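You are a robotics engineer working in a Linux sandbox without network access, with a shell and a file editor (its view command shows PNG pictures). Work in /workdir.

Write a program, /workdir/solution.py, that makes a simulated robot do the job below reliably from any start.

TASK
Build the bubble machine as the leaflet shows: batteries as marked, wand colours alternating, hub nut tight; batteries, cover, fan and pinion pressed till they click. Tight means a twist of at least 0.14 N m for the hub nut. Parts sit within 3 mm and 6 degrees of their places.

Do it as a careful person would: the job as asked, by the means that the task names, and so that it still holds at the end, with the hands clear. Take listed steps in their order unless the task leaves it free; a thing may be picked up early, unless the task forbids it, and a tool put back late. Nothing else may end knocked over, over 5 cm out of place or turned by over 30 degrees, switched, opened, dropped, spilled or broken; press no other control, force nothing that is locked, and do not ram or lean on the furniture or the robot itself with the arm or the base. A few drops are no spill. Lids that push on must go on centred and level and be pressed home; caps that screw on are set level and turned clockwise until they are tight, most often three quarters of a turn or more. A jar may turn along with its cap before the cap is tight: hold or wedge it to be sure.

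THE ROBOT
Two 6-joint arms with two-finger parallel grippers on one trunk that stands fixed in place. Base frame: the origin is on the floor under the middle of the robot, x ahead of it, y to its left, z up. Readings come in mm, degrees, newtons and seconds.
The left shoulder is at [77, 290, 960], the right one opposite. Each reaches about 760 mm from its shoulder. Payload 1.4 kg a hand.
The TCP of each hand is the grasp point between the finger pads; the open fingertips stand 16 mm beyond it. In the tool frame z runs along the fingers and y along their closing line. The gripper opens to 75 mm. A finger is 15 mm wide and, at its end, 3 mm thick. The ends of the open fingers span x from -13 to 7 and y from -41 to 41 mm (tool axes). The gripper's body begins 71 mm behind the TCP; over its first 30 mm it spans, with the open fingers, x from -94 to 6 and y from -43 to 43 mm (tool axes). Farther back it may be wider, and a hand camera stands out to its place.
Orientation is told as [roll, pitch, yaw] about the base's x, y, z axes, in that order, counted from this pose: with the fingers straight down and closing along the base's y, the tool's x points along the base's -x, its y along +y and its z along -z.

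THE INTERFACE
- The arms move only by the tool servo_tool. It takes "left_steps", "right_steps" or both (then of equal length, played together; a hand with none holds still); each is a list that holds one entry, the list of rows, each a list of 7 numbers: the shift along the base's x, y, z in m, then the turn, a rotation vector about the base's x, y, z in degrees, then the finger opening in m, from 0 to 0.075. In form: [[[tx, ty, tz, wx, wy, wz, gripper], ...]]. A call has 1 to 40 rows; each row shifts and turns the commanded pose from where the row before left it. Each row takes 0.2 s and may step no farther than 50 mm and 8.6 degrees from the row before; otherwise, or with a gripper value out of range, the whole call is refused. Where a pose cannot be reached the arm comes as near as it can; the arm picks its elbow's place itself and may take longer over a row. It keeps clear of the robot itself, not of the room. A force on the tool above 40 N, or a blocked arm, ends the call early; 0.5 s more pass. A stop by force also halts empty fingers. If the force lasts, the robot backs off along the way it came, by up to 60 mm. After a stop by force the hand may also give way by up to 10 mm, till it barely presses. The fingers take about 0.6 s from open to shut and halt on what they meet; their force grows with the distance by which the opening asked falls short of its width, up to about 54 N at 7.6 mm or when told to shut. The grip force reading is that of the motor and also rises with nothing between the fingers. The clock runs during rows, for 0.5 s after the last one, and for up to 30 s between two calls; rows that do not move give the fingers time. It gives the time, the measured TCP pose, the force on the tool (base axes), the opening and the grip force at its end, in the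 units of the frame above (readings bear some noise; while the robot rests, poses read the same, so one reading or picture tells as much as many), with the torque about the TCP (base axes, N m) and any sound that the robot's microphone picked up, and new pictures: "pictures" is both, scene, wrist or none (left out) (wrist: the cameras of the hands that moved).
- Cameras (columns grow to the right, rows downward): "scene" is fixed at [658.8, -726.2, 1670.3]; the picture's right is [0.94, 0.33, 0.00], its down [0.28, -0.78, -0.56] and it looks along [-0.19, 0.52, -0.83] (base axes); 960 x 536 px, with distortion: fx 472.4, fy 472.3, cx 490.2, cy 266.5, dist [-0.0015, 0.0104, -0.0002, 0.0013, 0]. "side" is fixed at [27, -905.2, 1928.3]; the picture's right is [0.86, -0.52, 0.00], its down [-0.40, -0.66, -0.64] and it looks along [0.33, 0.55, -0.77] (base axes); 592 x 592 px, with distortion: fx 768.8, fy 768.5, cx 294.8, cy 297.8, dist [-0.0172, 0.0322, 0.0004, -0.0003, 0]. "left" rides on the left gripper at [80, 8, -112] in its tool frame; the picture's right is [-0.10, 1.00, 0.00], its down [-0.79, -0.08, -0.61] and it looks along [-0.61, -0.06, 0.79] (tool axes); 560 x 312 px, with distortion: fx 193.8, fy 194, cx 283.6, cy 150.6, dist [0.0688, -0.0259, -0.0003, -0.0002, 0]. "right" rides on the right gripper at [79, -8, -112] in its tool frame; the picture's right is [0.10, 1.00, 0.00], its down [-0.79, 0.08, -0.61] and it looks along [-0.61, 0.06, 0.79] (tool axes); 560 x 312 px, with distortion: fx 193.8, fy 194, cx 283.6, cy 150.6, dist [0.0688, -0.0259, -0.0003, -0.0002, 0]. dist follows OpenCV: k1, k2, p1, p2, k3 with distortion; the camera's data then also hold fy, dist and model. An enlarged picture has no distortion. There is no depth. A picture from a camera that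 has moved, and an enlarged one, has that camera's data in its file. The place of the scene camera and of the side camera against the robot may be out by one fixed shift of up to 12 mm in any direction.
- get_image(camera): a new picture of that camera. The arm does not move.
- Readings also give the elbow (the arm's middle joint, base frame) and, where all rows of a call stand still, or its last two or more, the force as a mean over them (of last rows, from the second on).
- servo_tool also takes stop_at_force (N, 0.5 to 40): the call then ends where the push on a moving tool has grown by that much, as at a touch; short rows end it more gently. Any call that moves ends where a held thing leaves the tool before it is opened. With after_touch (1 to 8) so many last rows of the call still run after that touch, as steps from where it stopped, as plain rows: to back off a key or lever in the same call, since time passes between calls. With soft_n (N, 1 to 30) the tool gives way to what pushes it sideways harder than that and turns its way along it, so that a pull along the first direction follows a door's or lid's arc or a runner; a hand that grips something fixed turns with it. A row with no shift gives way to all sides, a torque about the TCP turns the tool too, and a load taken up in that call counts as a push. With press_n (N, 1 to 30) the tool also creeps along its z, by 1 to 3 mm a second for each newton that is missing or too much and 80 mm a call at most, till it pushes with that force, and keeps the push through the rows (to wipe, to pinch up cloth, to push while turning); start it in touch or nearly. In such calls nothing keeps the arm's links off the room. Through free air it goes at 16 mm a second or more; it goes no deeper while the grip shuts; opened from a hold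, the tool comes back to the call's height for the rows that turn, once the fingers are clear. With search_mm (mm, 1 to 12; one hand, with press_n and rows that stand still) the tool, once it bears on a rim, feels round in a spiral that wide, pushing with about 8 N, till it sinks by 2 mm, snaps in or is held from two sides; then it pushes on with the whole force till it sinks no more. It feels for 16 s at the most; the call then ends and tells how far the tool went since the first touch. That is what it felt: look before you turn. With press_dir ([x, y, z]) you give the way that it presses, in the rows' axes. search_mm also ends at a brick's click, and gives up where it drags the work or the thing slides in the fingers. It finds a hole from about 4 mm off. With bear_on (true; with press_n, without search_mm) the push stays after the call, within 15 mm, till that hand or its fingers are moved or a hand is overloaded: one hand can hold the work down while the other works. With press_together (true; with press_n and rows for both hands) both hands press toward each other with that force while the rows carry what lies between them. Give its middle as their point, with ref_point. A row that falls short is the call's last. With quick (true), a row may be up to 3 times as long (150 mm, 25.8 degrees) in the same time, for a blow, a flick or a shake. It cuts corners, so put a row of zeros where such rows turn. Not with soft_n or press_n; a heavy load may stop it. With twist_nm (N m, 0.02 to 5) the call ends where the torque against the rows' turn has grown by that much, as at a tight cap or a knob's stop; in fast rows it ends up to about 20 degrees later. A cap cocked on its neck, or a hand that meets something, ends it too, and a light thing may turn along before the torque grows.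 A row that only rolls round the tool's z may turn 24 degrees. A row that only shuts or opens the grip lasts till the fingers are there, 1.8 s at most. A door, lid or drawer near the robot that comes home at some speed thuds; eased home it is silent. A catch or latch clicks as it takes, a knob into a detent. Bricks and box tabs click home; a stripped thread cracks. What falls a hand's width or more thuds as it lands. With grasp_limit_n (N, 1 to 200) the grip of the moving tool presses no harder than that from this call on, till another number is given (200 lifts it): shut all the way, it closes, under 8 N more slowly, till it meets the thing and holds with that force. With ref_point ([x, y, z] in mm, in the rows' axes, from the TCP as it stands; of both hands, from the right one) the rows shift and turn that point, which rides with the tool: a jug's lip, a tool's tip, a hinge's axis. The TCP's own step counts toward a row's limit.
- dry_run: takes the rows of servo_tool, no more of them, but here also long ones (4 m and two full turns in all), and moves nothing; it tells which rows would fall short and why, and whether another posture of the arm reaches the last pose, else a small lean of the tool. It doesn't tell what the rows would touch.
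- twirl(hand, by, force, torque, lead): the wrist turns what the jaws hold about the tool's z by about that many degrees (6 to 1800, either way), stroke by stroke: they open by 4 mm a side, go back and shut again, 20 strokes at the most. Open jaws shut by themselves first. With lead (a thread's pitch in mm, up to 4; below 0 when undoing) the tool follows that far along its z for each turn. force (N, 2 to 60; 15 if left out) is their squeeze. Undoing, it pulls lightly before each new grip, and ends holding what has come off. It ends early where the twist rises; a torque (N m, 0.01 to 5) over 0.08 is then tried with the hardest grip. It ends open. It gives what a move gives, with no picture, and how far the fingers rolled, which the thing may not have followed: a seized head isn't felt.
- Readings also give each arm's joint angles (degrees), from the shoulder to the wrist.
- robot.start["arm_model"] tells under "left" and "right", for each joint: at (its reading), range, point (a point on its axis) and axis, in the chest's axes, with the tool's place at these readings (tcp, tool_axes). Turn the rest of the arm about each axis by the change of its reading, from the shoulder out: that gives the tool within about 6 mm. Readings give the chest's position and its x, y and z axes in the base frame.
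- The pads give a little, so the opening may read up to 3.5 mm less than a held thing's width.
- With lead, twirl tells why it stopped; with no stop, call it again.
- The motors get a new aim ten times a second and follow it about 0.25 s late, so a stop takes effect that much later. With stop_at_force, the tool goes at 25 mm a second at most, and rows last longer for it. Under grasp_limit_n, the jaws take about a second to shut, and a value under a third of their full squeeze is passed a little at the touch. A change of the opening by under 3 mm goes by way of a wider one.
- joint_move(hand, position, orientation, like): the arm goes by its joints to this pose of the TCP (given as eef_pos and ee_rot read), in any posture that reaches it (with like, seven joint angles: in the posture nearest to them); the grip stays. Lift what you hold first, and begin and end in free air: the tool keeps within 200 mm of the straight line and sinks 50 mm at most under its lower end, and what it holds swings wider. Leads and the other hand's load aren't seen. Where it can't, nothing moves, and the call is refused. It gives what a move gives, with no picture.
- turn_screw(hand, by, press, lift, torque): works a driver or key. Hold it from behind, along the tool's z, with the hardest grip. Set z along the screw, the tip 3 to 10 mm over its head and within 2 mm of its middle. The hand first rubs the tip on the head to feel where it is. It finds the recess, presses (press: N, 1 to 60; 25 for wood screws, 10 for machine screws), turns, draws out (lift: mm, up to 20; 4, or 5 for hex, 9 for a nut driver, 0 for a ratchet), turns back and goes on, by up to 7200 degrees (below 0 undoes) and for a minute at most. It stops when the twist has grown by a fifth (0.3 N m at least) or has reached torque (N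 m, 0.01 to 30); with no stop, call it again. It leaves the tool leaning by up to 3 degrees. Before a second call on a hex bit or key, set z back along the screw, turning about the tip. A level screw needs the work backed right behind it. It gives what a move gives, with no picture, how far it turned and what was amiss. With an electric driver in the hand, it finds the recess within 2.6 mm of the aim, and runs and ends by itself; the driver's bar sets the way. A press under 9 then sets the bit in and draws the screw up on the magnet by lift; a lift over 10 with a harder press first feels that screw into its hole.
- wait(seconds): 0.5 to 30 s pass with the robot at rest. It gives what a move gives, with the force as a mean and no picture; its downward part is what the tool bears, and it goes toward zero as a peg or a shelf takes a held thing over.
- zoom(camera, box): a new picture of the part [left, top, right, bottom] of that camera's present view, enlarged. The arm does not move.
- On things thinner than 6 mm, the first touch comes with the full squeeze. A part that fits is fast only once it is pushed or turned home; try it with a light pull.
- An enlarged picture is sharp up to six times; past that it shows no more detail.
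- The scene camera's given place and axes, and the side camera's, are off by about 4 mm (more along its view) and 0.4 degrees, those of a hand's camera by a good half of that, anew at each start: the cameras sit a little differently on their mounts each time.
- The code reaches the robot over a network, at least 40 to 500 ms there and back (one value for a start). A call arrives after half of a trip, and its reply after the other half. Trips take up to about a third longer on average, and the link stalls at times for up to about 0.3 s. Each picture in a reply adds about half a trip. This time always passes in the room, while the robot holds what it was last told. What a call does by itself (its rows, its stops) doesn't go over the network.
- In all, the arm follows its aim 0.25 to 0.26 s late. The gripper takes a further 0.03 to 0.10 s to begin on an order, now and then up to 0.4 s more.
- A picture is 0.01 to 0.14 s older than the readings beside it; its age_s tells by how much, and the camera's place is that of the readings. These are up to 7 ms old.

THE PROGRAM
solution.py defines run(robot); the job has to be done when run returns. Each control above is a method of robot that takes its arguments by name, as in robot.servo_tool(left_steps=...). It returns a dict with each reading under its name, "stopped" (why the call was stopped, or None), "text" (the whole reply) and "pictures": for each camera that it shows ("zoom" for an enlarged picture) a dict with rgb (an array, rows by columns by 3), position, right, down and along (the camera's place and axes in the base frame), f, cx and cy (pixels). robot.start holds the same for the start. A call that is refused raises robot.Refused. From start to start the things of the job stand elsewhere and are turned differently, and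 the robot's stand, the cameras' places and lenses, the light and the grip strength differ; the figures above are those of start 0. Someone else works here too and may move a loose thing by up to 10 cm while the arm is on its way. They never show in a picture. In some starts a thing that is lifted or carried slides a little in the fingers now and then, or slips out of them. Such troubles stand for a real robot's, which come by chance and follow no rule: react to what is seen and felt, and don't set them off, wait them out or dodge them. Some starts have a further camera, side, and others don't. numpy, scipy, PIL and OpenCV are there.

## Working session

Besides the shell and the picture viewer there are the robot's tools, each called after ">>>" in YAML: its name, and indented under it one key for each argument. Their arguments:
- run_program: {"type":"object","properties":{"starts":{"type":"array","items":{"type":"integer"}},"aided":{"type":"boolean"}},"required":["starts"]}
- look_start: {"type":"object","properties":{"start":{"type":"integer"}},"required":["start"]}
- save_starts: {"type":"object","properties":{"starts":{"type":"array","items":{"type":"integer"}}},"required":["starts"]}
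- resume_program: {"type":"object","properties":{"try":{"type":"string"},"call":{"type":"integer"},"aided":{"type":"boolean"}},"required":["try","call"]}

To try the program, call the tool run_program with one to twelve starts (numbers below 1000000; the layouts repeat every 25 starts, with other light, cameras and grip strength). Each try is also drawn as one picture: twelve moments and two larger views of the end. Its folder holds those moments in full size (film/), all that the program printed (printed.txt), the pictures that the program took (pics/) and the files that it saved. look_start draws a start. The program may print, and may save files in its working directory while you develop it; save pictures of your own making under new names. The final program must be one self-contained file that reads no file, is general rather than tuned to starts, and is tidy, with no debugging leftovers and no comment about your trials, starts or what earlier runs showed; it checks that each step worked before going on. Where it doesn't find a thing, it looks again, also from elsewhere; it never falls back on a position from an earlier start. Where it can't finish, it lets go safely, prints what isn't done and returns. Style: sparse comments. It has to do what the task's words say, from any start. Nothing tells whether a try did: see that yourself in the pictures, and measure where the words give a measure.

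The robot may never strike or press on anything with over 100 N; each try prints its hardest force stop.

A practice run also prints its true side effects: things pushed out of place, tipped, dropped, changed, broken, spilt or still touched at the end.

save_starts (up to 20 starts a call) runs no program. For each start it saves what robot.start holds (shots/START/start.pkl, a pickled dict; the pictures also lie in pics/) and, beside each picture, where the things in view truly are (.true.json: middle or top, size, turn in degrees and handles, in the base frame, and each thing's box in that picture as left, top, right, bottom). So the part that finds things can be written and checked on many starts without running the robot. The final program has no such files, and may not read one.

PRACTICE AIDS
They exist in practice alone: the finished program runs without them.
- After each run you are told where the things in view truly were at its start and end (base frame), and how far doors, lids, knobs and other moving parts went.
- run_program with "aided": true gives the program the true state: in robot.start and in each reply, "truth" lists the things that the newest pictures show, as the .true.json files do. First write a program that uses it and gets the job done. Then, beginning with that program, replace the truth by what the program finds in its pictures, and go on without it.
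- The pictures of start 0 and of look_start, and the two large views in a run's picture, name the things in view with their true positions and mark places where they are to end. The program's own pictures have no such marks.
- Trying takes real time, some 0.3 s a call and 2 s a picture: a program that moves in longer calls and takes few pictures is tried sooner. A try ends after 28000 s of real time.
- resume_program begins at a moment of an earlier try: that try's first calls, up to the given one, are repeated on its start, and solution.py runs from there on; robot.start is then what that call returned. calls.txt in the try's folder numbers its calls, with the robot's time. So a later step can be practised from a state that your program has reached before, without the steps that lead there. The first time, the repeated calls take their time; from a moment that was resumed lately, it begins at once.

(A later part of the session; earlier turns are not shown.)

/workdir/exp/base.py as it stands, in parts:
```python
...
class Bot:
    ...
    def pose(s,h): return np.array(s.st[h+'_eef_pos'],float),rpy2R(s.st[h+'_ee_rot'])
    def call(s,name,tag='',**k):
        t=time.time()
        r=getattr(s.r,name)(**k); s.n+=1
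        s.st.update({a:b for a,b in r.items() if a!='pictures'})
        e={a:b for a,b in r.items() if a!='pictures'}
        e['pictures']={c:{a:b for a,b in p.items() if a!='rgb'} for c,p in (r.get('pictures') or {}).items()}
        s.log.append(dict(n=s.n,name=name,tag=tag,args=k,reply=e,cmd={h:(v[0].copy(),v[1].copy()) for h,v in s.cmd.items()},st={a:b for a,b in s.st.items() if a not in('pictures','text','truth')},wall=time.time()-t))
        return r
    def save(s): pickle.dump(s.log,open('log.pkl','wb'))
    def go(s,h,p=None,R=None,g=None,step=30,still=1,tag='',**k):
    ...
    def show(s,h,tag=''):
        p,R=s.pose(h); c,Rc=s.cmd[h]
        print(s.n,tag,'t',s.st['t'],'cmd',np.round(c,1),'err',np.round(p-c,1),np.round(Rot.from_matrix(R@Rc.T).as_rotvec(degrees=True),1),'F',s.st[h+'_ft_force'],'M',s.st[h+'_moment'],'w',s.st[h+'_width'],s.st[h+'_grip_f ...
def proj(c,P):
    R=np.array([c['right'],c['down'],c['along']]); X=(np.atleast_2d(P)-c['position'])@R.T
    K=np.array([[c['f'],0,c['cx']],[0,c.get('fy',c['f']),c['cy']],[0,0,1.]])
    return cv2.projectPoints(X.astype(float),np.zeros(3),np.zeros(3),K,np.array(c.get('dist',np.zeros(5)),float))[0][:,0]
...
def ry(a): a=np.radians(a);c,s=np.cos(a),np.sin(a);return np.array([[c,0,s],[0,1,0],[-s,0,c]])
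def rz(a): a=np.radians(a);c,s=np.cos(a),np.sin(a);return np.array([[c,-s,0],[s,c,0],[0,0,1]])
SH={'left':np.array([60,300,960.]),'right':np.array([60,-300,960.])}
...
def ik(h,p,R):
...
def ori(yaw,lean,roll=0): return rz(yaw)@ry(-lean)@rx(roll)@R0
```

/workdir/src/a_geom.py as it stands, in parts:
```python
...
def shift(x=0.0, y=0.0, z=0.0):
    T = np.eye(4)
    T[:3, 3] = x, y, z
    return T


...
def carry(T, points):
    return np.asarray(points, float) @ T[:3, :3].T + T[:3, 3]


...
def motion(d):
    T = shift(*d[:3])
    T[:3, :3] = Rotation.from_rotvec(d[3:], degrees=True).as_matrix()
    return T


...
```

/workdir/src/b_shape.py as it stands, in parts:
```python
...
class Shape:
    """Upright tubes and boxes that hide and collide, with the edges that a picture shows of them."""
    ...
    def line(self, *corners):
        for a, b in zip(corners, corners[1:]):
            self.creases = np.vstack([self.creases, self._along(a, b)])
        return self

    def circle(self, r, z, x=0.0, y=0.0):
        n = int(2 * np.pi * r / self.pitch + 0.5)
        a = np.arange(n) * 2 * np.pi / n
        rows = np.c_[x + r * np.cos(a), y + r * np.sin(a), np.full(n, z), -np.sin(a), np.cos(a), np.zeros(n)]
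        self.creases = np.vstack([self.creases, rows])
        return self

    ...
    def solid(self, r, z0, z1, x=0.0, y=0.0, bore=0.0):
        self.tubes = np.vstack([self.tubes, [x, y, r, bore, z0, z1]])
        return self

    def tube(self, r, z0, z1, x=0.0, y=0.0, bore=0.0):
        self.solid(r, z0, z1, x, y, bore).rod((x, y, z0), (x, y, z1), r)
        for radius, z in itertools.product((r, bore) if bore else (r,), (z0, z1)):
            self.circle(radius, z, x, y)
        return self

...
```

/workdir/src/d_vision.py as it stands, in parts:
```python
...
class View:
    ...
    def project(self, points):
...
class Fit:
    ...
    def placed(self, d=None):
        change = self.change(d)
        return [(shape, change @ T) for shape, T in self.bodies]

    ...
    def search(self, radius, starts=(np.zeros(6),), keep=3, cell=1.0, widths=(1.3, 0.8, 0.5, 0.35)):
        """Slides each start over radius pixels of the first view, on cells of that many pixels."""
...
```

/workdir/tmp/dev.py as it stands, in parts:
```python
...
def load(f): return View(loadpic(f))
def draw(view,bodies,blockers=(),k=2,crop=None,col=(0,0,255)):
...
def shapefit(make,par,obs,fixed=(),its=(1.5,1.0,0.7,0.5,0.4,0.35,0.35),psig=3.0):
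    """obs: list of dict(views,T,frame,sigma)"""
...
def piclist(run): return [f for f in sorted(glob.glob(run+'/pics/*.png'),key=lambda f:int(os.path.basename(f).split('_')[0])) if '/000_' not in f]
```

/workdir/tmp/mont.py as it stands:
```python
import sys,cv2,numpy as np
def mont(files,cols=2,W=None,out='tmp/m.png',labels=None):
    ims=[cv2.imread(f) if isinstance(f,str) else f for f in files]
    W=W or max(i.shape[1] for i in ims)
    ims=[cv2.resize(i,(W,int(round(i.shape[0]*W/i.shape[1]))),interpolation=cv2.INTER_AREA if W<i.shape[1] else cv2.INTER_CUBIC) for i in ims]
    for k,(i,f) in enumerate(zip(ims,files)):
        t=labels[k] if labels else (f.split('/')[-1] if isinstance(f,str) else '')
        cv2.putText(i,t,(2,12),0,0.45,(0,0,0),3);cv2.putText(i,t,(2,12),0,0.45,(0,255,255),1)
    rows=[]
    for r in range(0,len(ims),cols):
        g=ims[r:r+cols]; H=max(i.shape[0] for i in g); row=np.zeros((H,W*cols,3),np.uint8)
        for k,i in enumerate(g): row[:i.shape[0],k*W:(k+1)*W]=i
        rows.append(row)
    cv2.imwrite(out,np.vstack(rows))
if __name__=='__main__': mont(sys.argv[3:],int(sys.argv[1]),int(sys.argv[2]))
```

View /workdir/tmp/m.png

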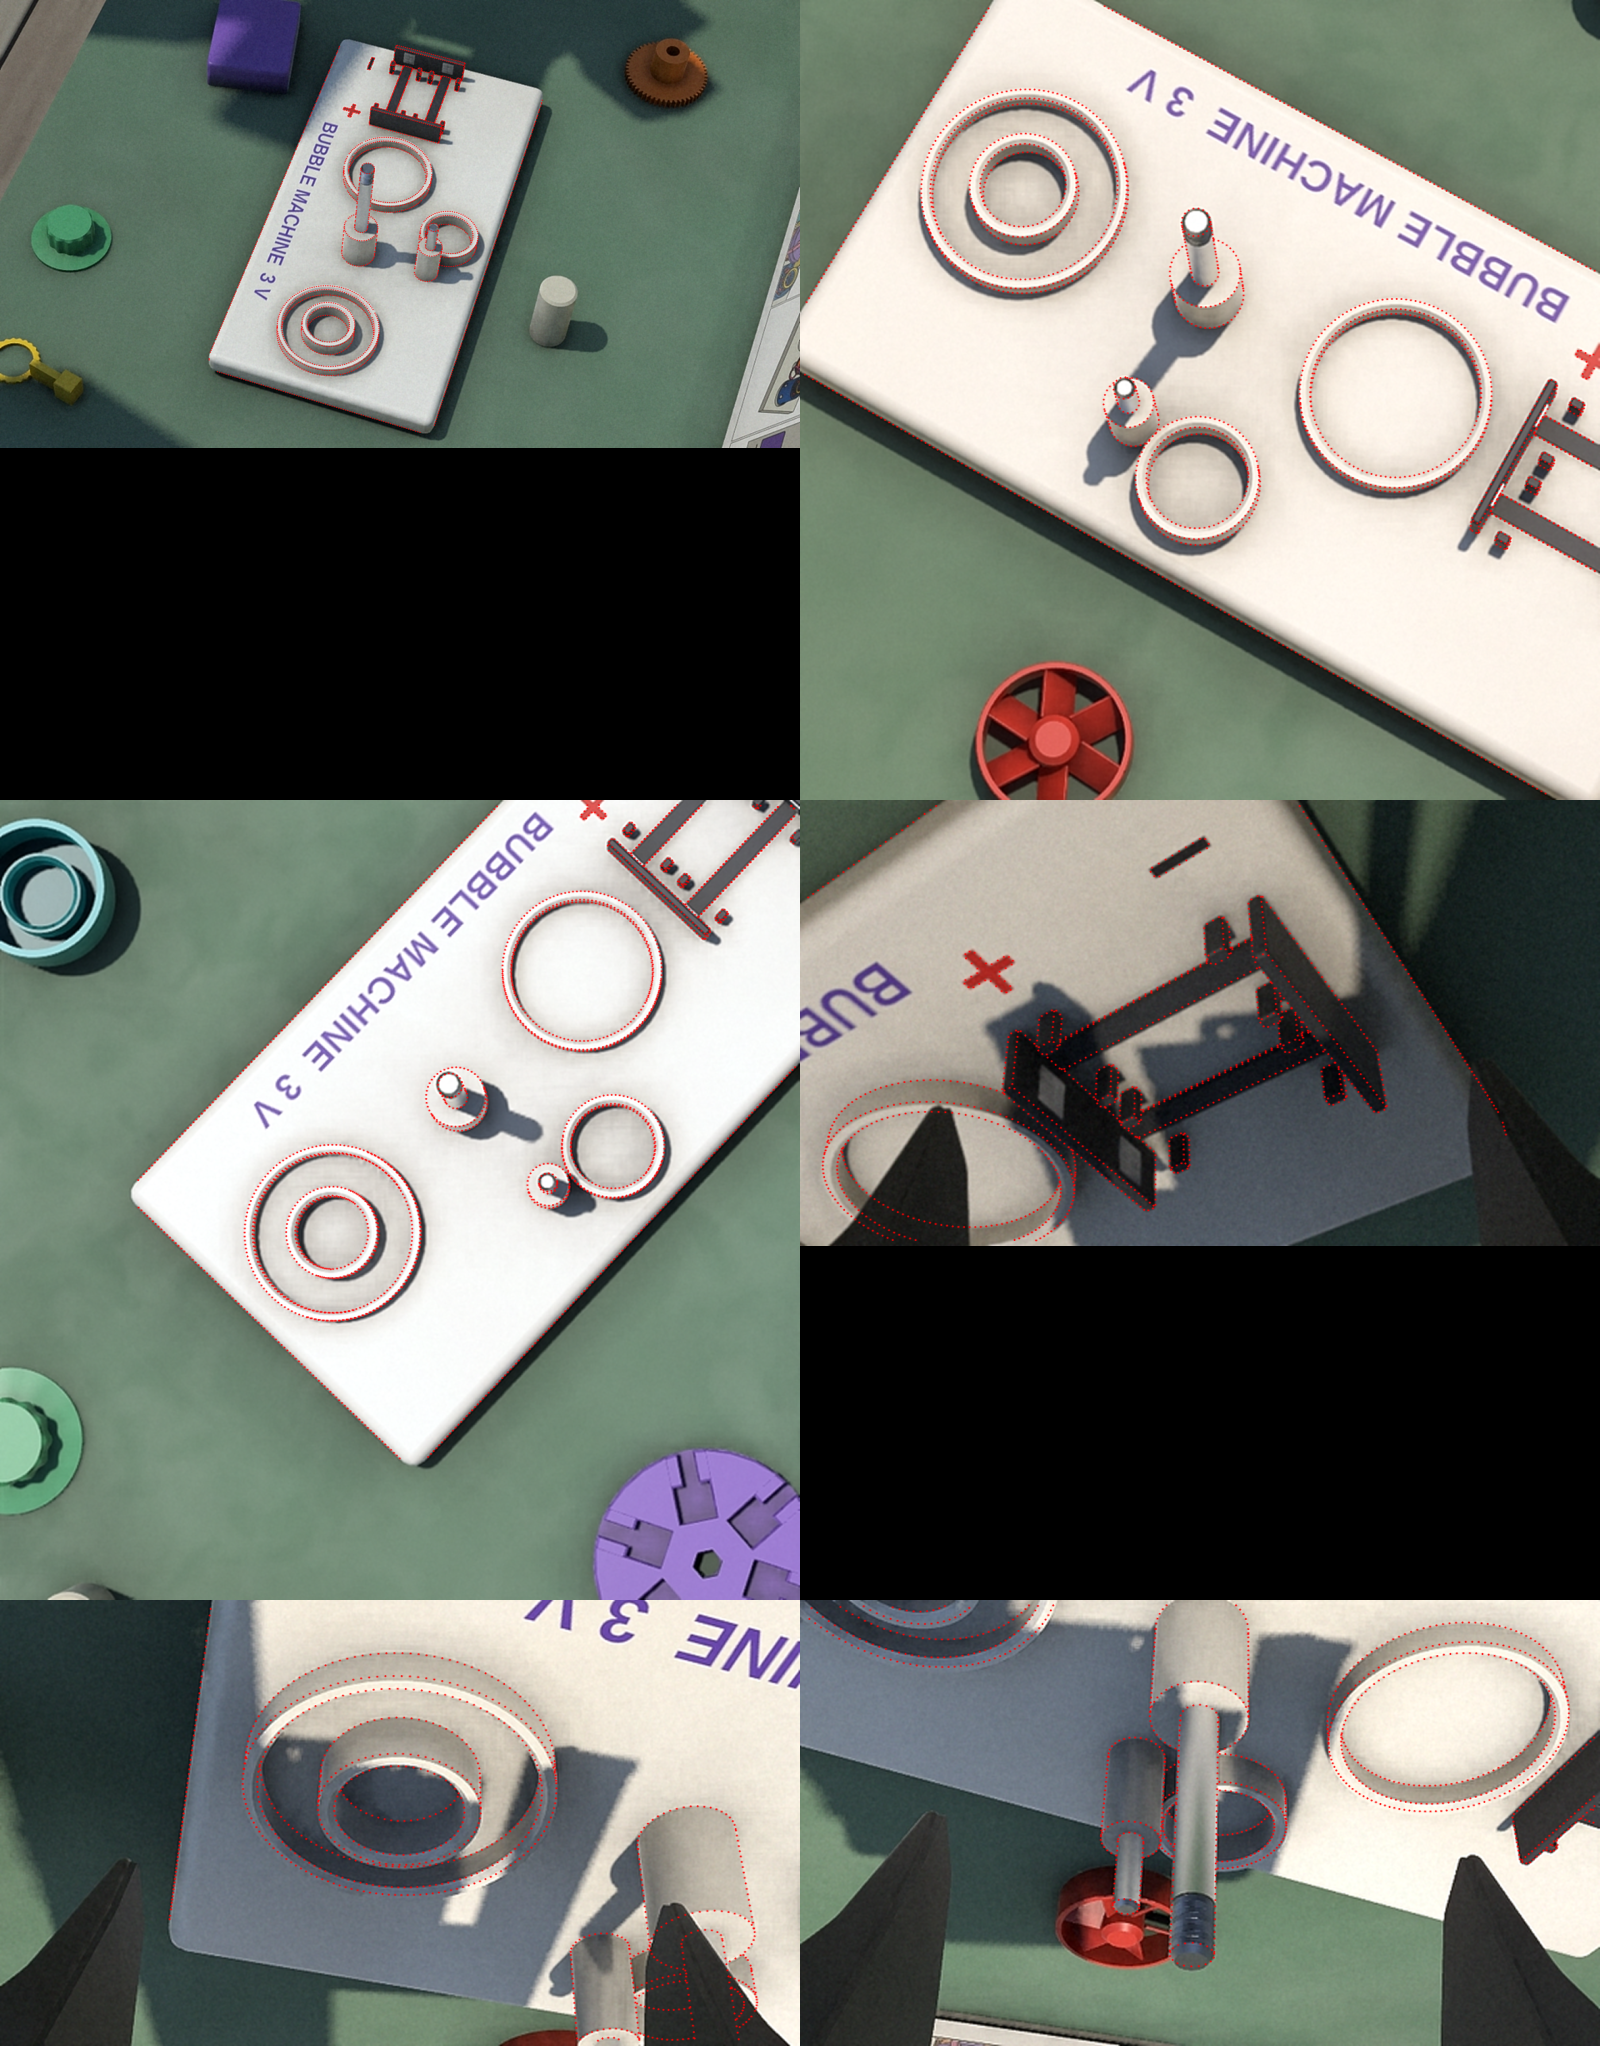

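```bash
cd /workdir; cat > tmp/fitparts.py <<'E'
exec(open('tmp/dev.py').read())
class P:
    def __init__(s,p): s.__dict__.update(p)
def motor(p):
    p=P(p);return Shape(.8).tube(p.r,0,p.h).circle(p.r,p.e).tube(p.cr,p.h,p.ch).tube(p.sr,p.ch,p.H)
def gear(p):
    p=P(p);s=Shape(.8).tube(p.hr,p.h,p.H,bore=p.b).solid(p.root+.6,0,p.h)
    for k in range(int(p.n)):
        T=rz(k*360/p.n);o=[(p.root,-p.wr),(p.tip,-p.wt),(p.tip,p.wt),(p.root,p.wr)]
        for z in (0,p.h): s.line(*carry(T,[(x,y,z) for x,y in o]))
    return s
def duct(p):
    p=P(p);s=Shape().tube(p.r,0,p.H).circle(p.b,p.H)
    for r in (p.g1,p.g2,p.g3): s.circle(r-p.w,p.H).circle(r+p.w,p.H)
    return s
def cup(p):
    p=P(p);return Shape().tube(p.r,0,p.H,bore=p.b).solid(p.r,0,p.fl).tube(p.sr,p.fl,p.sh,bore=p.sb)
def wick(p):
    p=P(p);return Shape().tube(p.r,p.c0,p.H-p.c).circle(p.r-p.c,p.H)
def fan(p):
    p=P(p);return Shape().tube(p.r,p.z0,p.h,bore=p.b).solid(p.b,0,p.h-2).circle(p.hr,p.H)
def nut(p):
    p=P(p);return Shape().tube(p.r,0,p.h).solid(p.kr+.5,p.h,p.H-.1).circle(p.kr,p.H)
def cover(p):
    p=P(p);return Shape().box((-p.a,-p.b,0),(p.a,p.b,p.H),p.rd)
def battery(p):
    p=P(p);return Shape().tube(p.r,-25,p.z1).circle(p.r,p.zc).tube(p.nr,p.z1,p.z2)
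def wand(p):
    p=P(p);return Shape().box((-p.a,-p.a,0),(p.a,p.a,p.H)).box((p.a,-p.w,0),(p.L,p.w,p.sh)).solid(p.ro,0,p.rh,p.cx,0,p.ri).circle(p.ri,0,p.cx).circle(p.ri,p.rh,p.cx).circle(p.ro,p.rh,p.cx)
def hub(p):
    p=P(p);s=Shape().tube(p.r,0,p.H)
    for k in range(6):
        s.line(*carry(rz(60*k),[(x,y,p.H) for x,y in [(37.8,-p.c),(p.b,-p.c),(p.b,-p.w),(p.a,-p.w),(p.a,p.w),(p.b,p.w),(p.b,p.c),(37.8,p.c)]]))
        s.line(*carry(rz(60*k),[(p.h,-p.h*.577,p.H),(p.h,p.h*.577,p.H)]))
    return s
PL=piclist('runs/005_start18');Z18=[load(f) for f in piclist('runs/004_start18')[2:]];Z12=[load(f) for f in piclist('runs/004_start12')[2:]]
Z0=[load('runs/002_start0/pics/008_zoom'),load('runs/003_start0/pics/099_zoom')]
def best(Z,Pt): return min(Z,key=lambda v:np.abs((v.project(np.array(Pt,float))-v.size/2)/v.size).max())
def teeth(Pt,r):
    v=best(Z18,Pt);a=np.arange(720)*np.pi/360;out=[]
    for dx in np.arange(-6,6,.7):
      for dy in np.arange(-6,6,.7):
        u=v.project(np.c_[Pt[0]+dx+r*np.cos(a),Pt[1]+dy+r*np.sin(a),np.full(720,748)]).astype(np.float32)
        F=np.abs(np.fft.rfft(cv2.remap(v.rgb,u[None],None,1)[0].astype(float),axis=0)).sum(1);F[:12]=0;out.append((F.max(),F.argmax()))
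    return max(out)[1]
n=[teeth((351,217,748),24.5),teeth((511,346,748),15.3),teeth((399,347,748),8)];print(n)
J=dict(
gmotor=(motor,dict(r=14,h=26,e=2,cr=4,ch=28,sr=2,H=36),'r',(358,-70),(559,344),None,8),
fmotor=(motor,dict(r=12,h=24,e=2,cr=4,ch=26,sr=2,H=34),'r',(340,289),(461,230),(538,308),2),
large=(gear,dict(n=n[0],tip=25.5,root=23.3,wr=1.1,wt=.5,h=6,hr=9.5,H=26,b=4.4),'n',(359,218),(545,437),(658,140),1),
small=(gear,dict(n=n[1],tip=16.5,root=14.3,wr=1.1,wt=.5,h=6,hr=7,H=18,b=3.4),'n',(521,347),(468,438),(353,261),5),
pinion=(gear,dict(n=n[2],tip=9.3,root=7,wr=1.1,wt=.5,h=6,hr=6,H=16,b=0),'nb',(408,348),None,(334,364),3),
duct=(duct,dict(r=26.5,H=50,b=24.5,g1=6.5,g2=12.5,g3=18.5,w=.6),'',(451,230),(697,-23),None,4),
cup=(cup,dict(r=24,H=30,b=21.5,fl=2,sr=13.5,sh=14,sb=11.5),'r',(540,-298),(354,-127),None,12),
wick=(wick,dict(r=11,H=46,c=1,c0=1),'r',(535,-550),(538,-295),(632,-85),13),
fan=(fan,dict(r=22.5,z0=0,h=11,b=21,hr=6,H=15),'',(642,-105),None,(626,333),14),
nut=(nut,dict(r=22.5,h=2.5,kr=12,H=20),'',(390,-182),(480,-267),(360,-100),9),
cover=(cover,dict(a=32,b=27,H=22,rd=3),'',(552,419,-25),None,(418,86,100),None),
battery=(battery,dict(r=7,z1=24,zc=10,nr=2.5,z2=25),'r',(394,21,-104),(422,165,-114),(373,176,-111),0),
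wand=(wand,dict(a=6,H=16,w=2.5,L=27,sh=12,ro=15.5,ri=11.5,rh=3,cx=40),'',(387,-278,-93),(340,-262,61),None,10),
hub=(hub,dict(r=38,H=10,c=3.1,b=27.6,a=14.4,w=6.6,h=4.5),'',(772,-461,167),(681,-135,85),None,None))
ims=[]
for name,(mk,par,fx,a,b,c,w) in J.items():
    if sys.argv[1:] and name not in sys.argv[1:]: continue
    obs=[];E=shift(z=7)@ry(90) if name=='battery' else np.eye(4)
    ys=[k*90/par['n'] for k in range(4)] if 'n' in par else (range(-12,13,3) if name=='cover' else [0])
    for Z,q,off in ((Z18,a,(-9,-2,2.5)),(Z12,b,(0,0,-2.5)),(Z0,c,(-5,-16,5)),('w',a if w is not None else None,(0,0,0))):
        if q is None: continue
        Pt=np.array([q[0],q[1],740])+off;T=shift(*Pt)@rz(q[2] if len(q)>2 else 0)
        if Z=='w':
            v=load(PL[2*w+1]);C=v.T@motion(np.array([10.4,5.7,-.4,.2,-4,3.3] if w<8 else [-9,14.5,1,5.8,1.4,-1.8]))@inv(v.T);T=C@T;sg=[15,15,10,2,2,8];zs=(-8,-4,0,4,8);rad=80
        else: v=best(Z,Pt);sg=[15,15,1,.2,.2,8];zs=(0,);rad=60
        f=Fit([v],[(mk(par),T@E)],T,sg).search(rad,[np.array([0,0,z,0,0,y]) for z in zs for y in ys],cell=1.5,keep=6)
        obs.append(dict(views=[v],T=T@E,frame=T,sigma=sg,d=f.d))
    print(name,end=' ');fits=shapefit(mk,par,obs,fixed=list(fx),its=(.8,.6,.5,.4,.3,.3) if 'n' in par else (1.5,1,.7,.5,.4,.3))
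    ims+=[draw(f.views[0],f.placed(),k=3,crop=1.15) for f in fits[-2:]]
mont(ims,7,250)
E
time python3 tmp/fitparts.py
```

```text
[np.int64(49), np.int64(30), np.int64(15)]
gmotor h=22.87(0.25) e=1.73(0.22) cr=3.83(0.06) ch=25.38(0.34) sr=1.69(0.08) H=34.24(0.61) scores [0.56 0.54 0.53]
fmotor h=21.52(0.16) e=0.00(0.16) cr=3.92(0.05) ch=23.16(0.22) sr=1.31(0.07) H=32.66(0.39) scores [0.47 0.44 0.53 0.57]
large tip=26.34(0.06) root=23.31(2.95) wr=1.16(0.56) wt=0.61(0.06) h=4.60(0.14) hr=10.86(0.03) H=26.31(0.15) b=4.19(0.05) scores [0.22 0.24 0.22 0.25]
small tip=17.27(0.10) root=14.53(2.69) wr=1.56(1.34) wt=0.13(0.09) h=6.59(0.15) hr=7.92(0.03) H=19.02(0.16) b=3.10(0.06) scores [0.29 0.28 0.24 0.27]
pinion tip=9.92(0.14) root=7.13(2.73) wr=1.38(1.24) wt=0.11(0.13) h=5.60(0.23) hr=6.45(0.05) H=15.62(0.24) scores [0.34 0.31 0.35]
duct r=26.37(0.03) H=46.04(0.37) b=23.29(0.04) g1=6.90(0.05) g2=12.89(0.03) g3=18.90(0.03) w=0.01(0.02) scores [0.75 0.72 0.43]
cup H=28.66(0.17) b=21.25(0.03) fl=1.44(0.36) sr=13.51(0.04) sh=13.01(0.19) sb=11.78(0.06) scores [0.81 0.77 0.68]
wick H=43.11(1.59) c=0.01(0.04) c0=0.46(1.67) scores [0.84 0.83 0.75 0.78]
fan r=21.92(0.05) z0=0.07(1.71) h=11.48(1.69) b=20.03(0.05) hr=5.03(0.09) H=13.71(1.69) scores [0.83 0.76 0.78]
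nut r=25.20(0.03) h=0.01(0.13) kr=13.43(0.04) H=17.53(0.17) scores [0.75 0.83 0.64 0.76]
cover a=32.32(0.20) b=26.88(0.14) H=25.08(0.60) rd=2.99(0.64) scores [0.86 0.71]
battery z1=23.32(0.15) zc=8.79(0.14) nr=2.42(0.22) z2=24.35(0.22) scores [0.62 0.62 0.64 0.56]
wand a=5.94(0.04) H=15.02(0.27) w=2.53(0.05) L=26.23(0.13) sh=13.88(0.24) ro=15.38(0.06) ri=11.87(0.04) rh=2.20(0.20) cx=40.81(0.10) scores [0.67 0.66 0.62]
hub r=38.35(0.04) H=10.44(0.24) c=3.21(0.04) b=27.45(0.08) a=14.51(0.05) w=6.75(0.04) h=4.39(0.08) scores [0.75 0.76]
real	0m9.987s
user	0m9.952s
sys	0m0.340s
```

View /workdir/tmp/m.png

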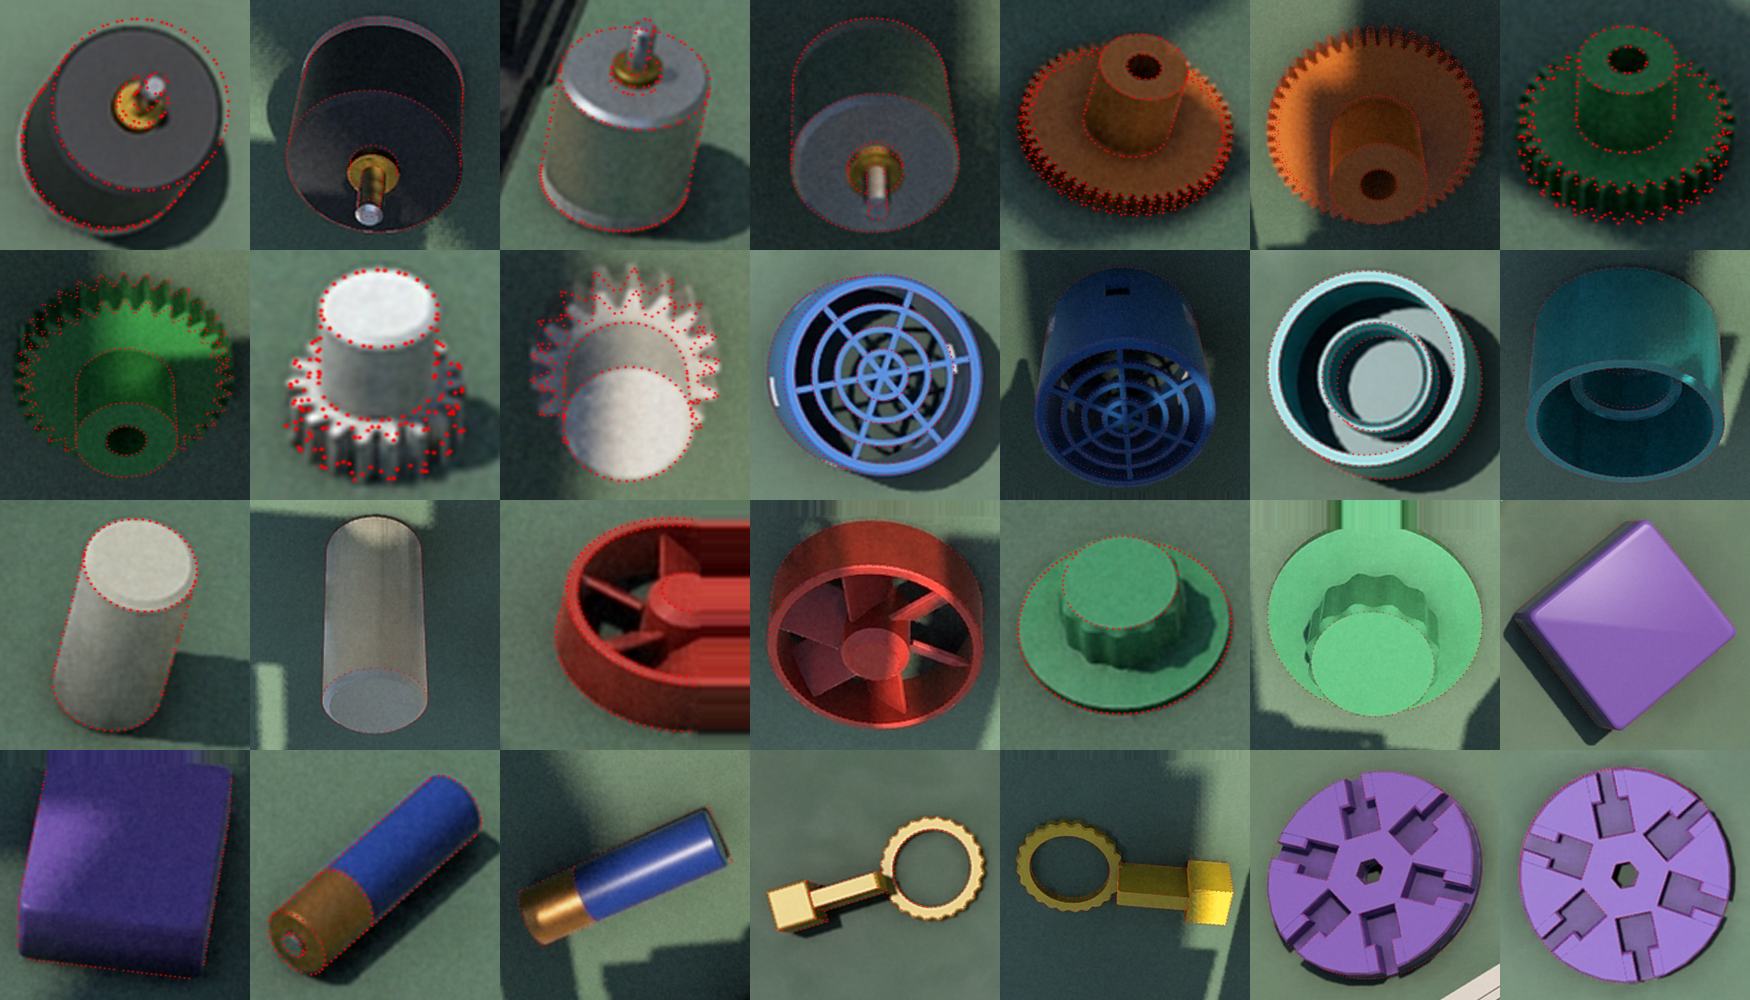

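```bash
cd /workdir; cat > exp/e4.py <<'E'
def zoomat(b,cam,c,P,mm):
    u=proj(c,P)[0]; H,W=c['rgb'].shape[:2]; d=(np.array(P)-c['position'])@c['along']
    hh=max(H/12,mm/2*c['f']/d); hw=hh*W/H
    x=int(np.clip(u[0]-hw,0,W-2*hw)); y=int(np.clip(u[1]-hh,0,H-2*hh))
    return b.call('zoom',camera=cam,box=[x,y,int(x+2*hw),int(y+2*hh)],tag=(cam,list(P)))
def run(robot):
    b=Bot(robot); rng=np.random.default_rng(0)
    B=np.array([532,-56]) if robot.start['left_eef_pos'][2]>980 else np.array([511,-133])
    try:
        b.go('right',[230,-460,980],ori(-40,0))
        for h in ('left','right'):
            n=0;last=None
            while n<22:
                p=np.array([rng.uniform(300,600),B[1]+(1 if h=='left' else -1)*rng.uniform(0,260)+30,rng.uniform(875,930)])
                az=np.degrees(np.arctan2(B[1]+30-p[1],B[0]+60-p[0]));yaw=az+rng.uniform(-35,35);lean=rng.uniform(-15,30)
                R=ori(yaw,lean,rng.uniform(-8,8));p0,Ra=b.cmd[h];w=Rot.from_matrix(R@Ra.T).as_rotvec()
                qs=[ik(h,p0+(p-p0)*t,Rot.from_rotvec(w*t).as_matrix()@Ra) for t in np.linspace(.05,1,20)]
                if any(q is None for q in qs): continue
                b.go(h,p,R,pictures='wrist',tag='cal');n+=1
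            p=np.array([B[0]-70,B[1]+(110 if h=='left' else -50),885]);R=ori(-30 if h=='left' else 25,22)
            b.go(h,[330,SH[h][1]*.7,930],ori(0,15));r=b.go(h,p,R,pictures='wrist',tag='small')
            for d in [(0,3,0)]*3+[(0,-3,0)]*3+[(3,0,0)]*2+[(-3,0,0)]*2+[(0,0,-4)]*2+[(0,0,4)]*2:
                r=b.go(h,b.cmd[h][0]+d,pictures='wrist',tag='small')
            P,Q=b.pose(h);c=r['pictures'][h]
            for y in (-39,39): zoomat(b,h,c,P+Q@[0,y,10],10)
            for g in (30,0):
                r=b.go(h,g=g,still=2,pictures='wrist',tag='small');zoomat(b,h,r['pictures'][h],P+Q@[0,0,10],10);b.show(h)
            if h=='right':
                b.go(h,[400,-330,930],ori(5,0,0));b.go(h,R=ori(30,0,-50));b.show(h);P,Q=b.pose(h)
                zoomat(b,'scene',robot.start['pictures']['scene'],P+Q@[0,0,-70],10)
                zoomat(b,'scene',robot.start['pictures']['scene'],P+Q@[0,0,-140],400)
            b.go(h,[230,460 if h=='left' else -460,980],ori(40 if h=='left' else -40,0),g=75)
    finally: b.save()
E
cat exp/base.py exp/e4.py > solution.py
```

```text
(no output)
```

>>> run_program:
  starts: [0,18]

```text
start 0: the program ran to its end; ended at 215 s after 95 calls; force stops 0; side effects: none; picture: runs/006_start0/film.png
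truly, at the start (base frame, mm): fan motor middle [538.0, 308.0, 757.0], turned 26.0 degrees; gear motor middle [400.0, 407.0, 758.0], turned -33.0 degrees; fan duct middle [698.0, 410.0, 765.0], turned 31.0 degrees; small gear middle [353.0, 261.0, 749.0], turned -116.0 degrees; large gear middle [658.0, 140.0, 753.0], turned 170.0 degrees; wick holder middle [657.0, -325.0, 755.0], turned -137.0 degrees; foam wick middle [632.0, -85.0, 763.0], turned -7.0 degrees; wand hub middle [535.0, -542.0, 745.0], turned 106.0 degrees; yellow bubble wand middle [352.0, -217.0, 748.0], turned 166.0 degrees; pink bubble wand middle [464.0, -425.0, 748.0], turned -90.0 degrees; yellow bubble wand middle [546.0, -245.0, 748.0], turned 48.0 degrees; pink bubble wand middle [373.0, -486.0, 748.0], turned -25.0 degrees; yellow bubble wand middle [454.0, -323.0, 748.0], turned 82.0 degrees; pink bubble wand middle [710.0, -434.0, 748.0], turned -80.0 degrees; battery middle [455.0, 203.0, 747.0], turned -90.0 degrees; battery middle [373.0, 176.0, 747.0], turned -111.0 degrees
truly, at the end (base frame, mm): fan motor middle [538.0, 308.0, 757.0], turned 26.0 degrees; gear motor middle [400.0, 407.0, 758.0], turned -33.0 degrees; fan duct middle [698.0, 410.0, 765.0], turned 31.0 degrees; small gear middle [353.0, 261.0, 749.0], turned -116.0 degrees; large gear middle [658.0, 140.0, 753.0], turned 170.0 degrees; wick holder middle [657.0, -325.0, 755.0], turned -137.0 degrees; foam wick middle [632.0, -85.0, 763.0], turned -7.0 degrees; wand hub middle [535.0, -542.0, 745.0], turned 106.0 degrees; yellow bubble wand middle [352.0, -217.0, 748.0], turned 166.0 degrees; pink bubble wand middle [464.0, -425.0, 748.0], turned -90.0 degrees; yellow bubble wand middle [546.0, -245.0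, 748.0], turned 48.0 degrees; pink bubble wand middle [373.0, -486.0, 748.0], turned -25.0 degrees; yellow bubble wand middle [454.0, -323.0, 748.0], turned 82.0 degrees; pink bubble wand middle [710.0, -434.0, 748.0], turned -80.0 degrees; battery middle [455.0, 203.0, 747.0], turned -90.0 degrees; battery middle [373.0, 176.0, 747.0], turned -111.0 degrees
43  t 96.0 cmd [462.  54. 885.] err [-0.9  3.7 -7.3] [ 0.2  0.6 -0.1] F [-0.3, 0.4, 0.0] M [0.03, 0.03, -0.05] w 29.4 0.0 None
45  t 98.6 cmd [462.  54. 885.] err [-0.8  3.6 -7.1] [ 0.2  0.5 -0.1] F [1.2, 0.2, -0.6] M [0.01, 0.04, 0.03] w 0.0 41.5 None
88  t 200.9 cmd [ 462. -106.  885.] err [ 0.8 -0.5 -3.6] [-0.5  0.4  0.2] F [-0.7, 0.0, -1.4] M [-0.01, -0.01, 0.02] w 30.1 0.1 None
90  t 203.5 cmd [ 462. -106.  885.] err [ 1.  -0.6 -3.4] [-0.5  0.3  0.2] F [-0.4, 0.1, -0.4] M [0.01, 0.03, -0.03] w 0.0 40.0 None
92  t 209.8 cmd [ 400. -330.  930.] err [ 2.7  0.2 -2. ] [ 0.6  0.6 -0.4] F [1.6, 0.2, 0.1] M [0.01, 0.0, 0.0] w 0.0 39.9 None

start 18: the program ran to its end; ended at 165 s after 95 calls; force stops 0; side effects: none; picture: runs/006_start18/film.png
truly, at the start (base frame, mm): fan motor middle [340.0, 289.0, 757.0], turned -110.0 degrees; gear motor middle [358.0, -70.0, 758.0], turned -85.0 degrees; fan duct middle [451.0, 230.0, 765.0], turned 174.0 degrees; small gear middle [521.0, 347.0, 749.0], turned -59.0 degrees; large gear middle [359.0, 218.0, 753.0], turned 56.0 degrees; wick holder middle [540.0, -298.0, 755.0], turned -62.0 degrees; foam wick middle [535.0, -550.0, 763.0], turned 42.0 degrees; wand hub middle [772.0, -461.0, 745.0], turned 167.0 degrees; yellow bubble wand middle [377.0, -547.0, 748.0], turned -87.0 degrees; pink bubble wand middle [444.0, -396.0, 748.0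], turned -36.0 degrees; yellow bubble wand middle [386.0, -303.0, 748.0], turned -93.0 degrees; pink bubble wand middle [605.0, -498.0, 748.0], turned 60.0 degrees; yellow bubble wand middle [366.0, -473.0, 748.0], turned 165.0 degrees; pink bubble wand middle [543.0, -398.0, 748.0], turned 58.0 degrees; battery middle [394.0, 21.0, 747.0], turned -104.0 degrees; battery middle [328.0, 53.0, 747.0], turned -55.0 degrees
truly, at the end (base frame, mm): fan motor middle [340.0, 289.0, 757.0], turned -110.0 degrees; gear motor middle [358.0, -70.0, 758.0], turned -85.0 degrees; fan duct middle [451.0, 230.0, 765.0], turned 174.0 degrees; small gear middle [521.0, 347.0, 749.0], turned -59.0 degrees; large gear middle [359.0, 218.0, 753.0], turned 56.0 degrees; wick holder middle [540.0, -298.0, 755.0], turned -62.0 degrees; foam wick middle [535.0, -550.0, 763.0], turned 42.0 degrees; wand hub middle [772.0, -461.0, 745.0], turned 167.0 degrees; yellow bubble wand middle [377.0, -547.0, 748.0], turned -87.0 degrees; pink bubble wand middle [444.0, -396.0, 748.0], turned -36.0 degrees; yellow bubble wand middle [386.0, -303.0, 748.0], turned -93.0 degrees; pink bubble wand middle [605.0, -498.0, 748.0], turned 60.0 degrees; yellow bubble wand middle [366.0, -473.0, 748.0], turned 165.0 degrees; pink bubble wand middle [543.0, -398.0, 748.0], turned 58.0 degrees; battery middle [394.0, 21.0, 747.0], turned -104.0 degrees; battery middle [328.0, 53.0, 747.0], turned -55.0 degrees
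43  t 74.1 cmd [441. -23. 885.] err [ 0.4  2.7 -3.4] [ 0.4  0.1 -0.1] F [-0.1, 0.8, 0.4] M [-0.03, 0.0, 0.0] w 30.0 0.1 None
45  t 75.8 cmd [441. -23. 885.] err [ 1.2  1.9 -3.2] [ 0.2 -0.1 -0. ] F [0.7, 0.0, 0.4] M [-0.02, -0.03, -0.02] w 0.0 37.8 None
88  t 154.0 cmd [ 441. -183.  885.] err [-1.3  2.4 -7. ] [-0.3  0.5 -0. ] F [0.6, -0.3, 0.1] M [0.02, -0.01, -0.01] w 30.2 0.1 None
90  t 155.8 cmd [ 441. -183.  885.] err [-1.2  2.2 -6.9] [-0.3  0.5 -0. ] F [0.5, -0.1, 0.0] M [0.03, -0.03, 0.01] w 0.0 36.4 None
92  t 160.5 cmd [ 400. -330.  930.] err [ 1.   3.4 -3.5] [ 0.8  0.7 -0.4] F [1.7, 0.9, 0.5] M [0.06, 0.03, 0.0] w 0.0 36.5 None
```

```bash
cd /workdir; rm tmp/m.png; ls -d runs/*; python3 tmp/mont.py 2 800 $(ls runs/006_start0/pics/*zoom.png | tail -6)
```

```text
runs/002_start0
runs/003_start0
runs/004_start12
runs/004_start18
runs/005_start18
runs/006_start0
runs/006_start18
```

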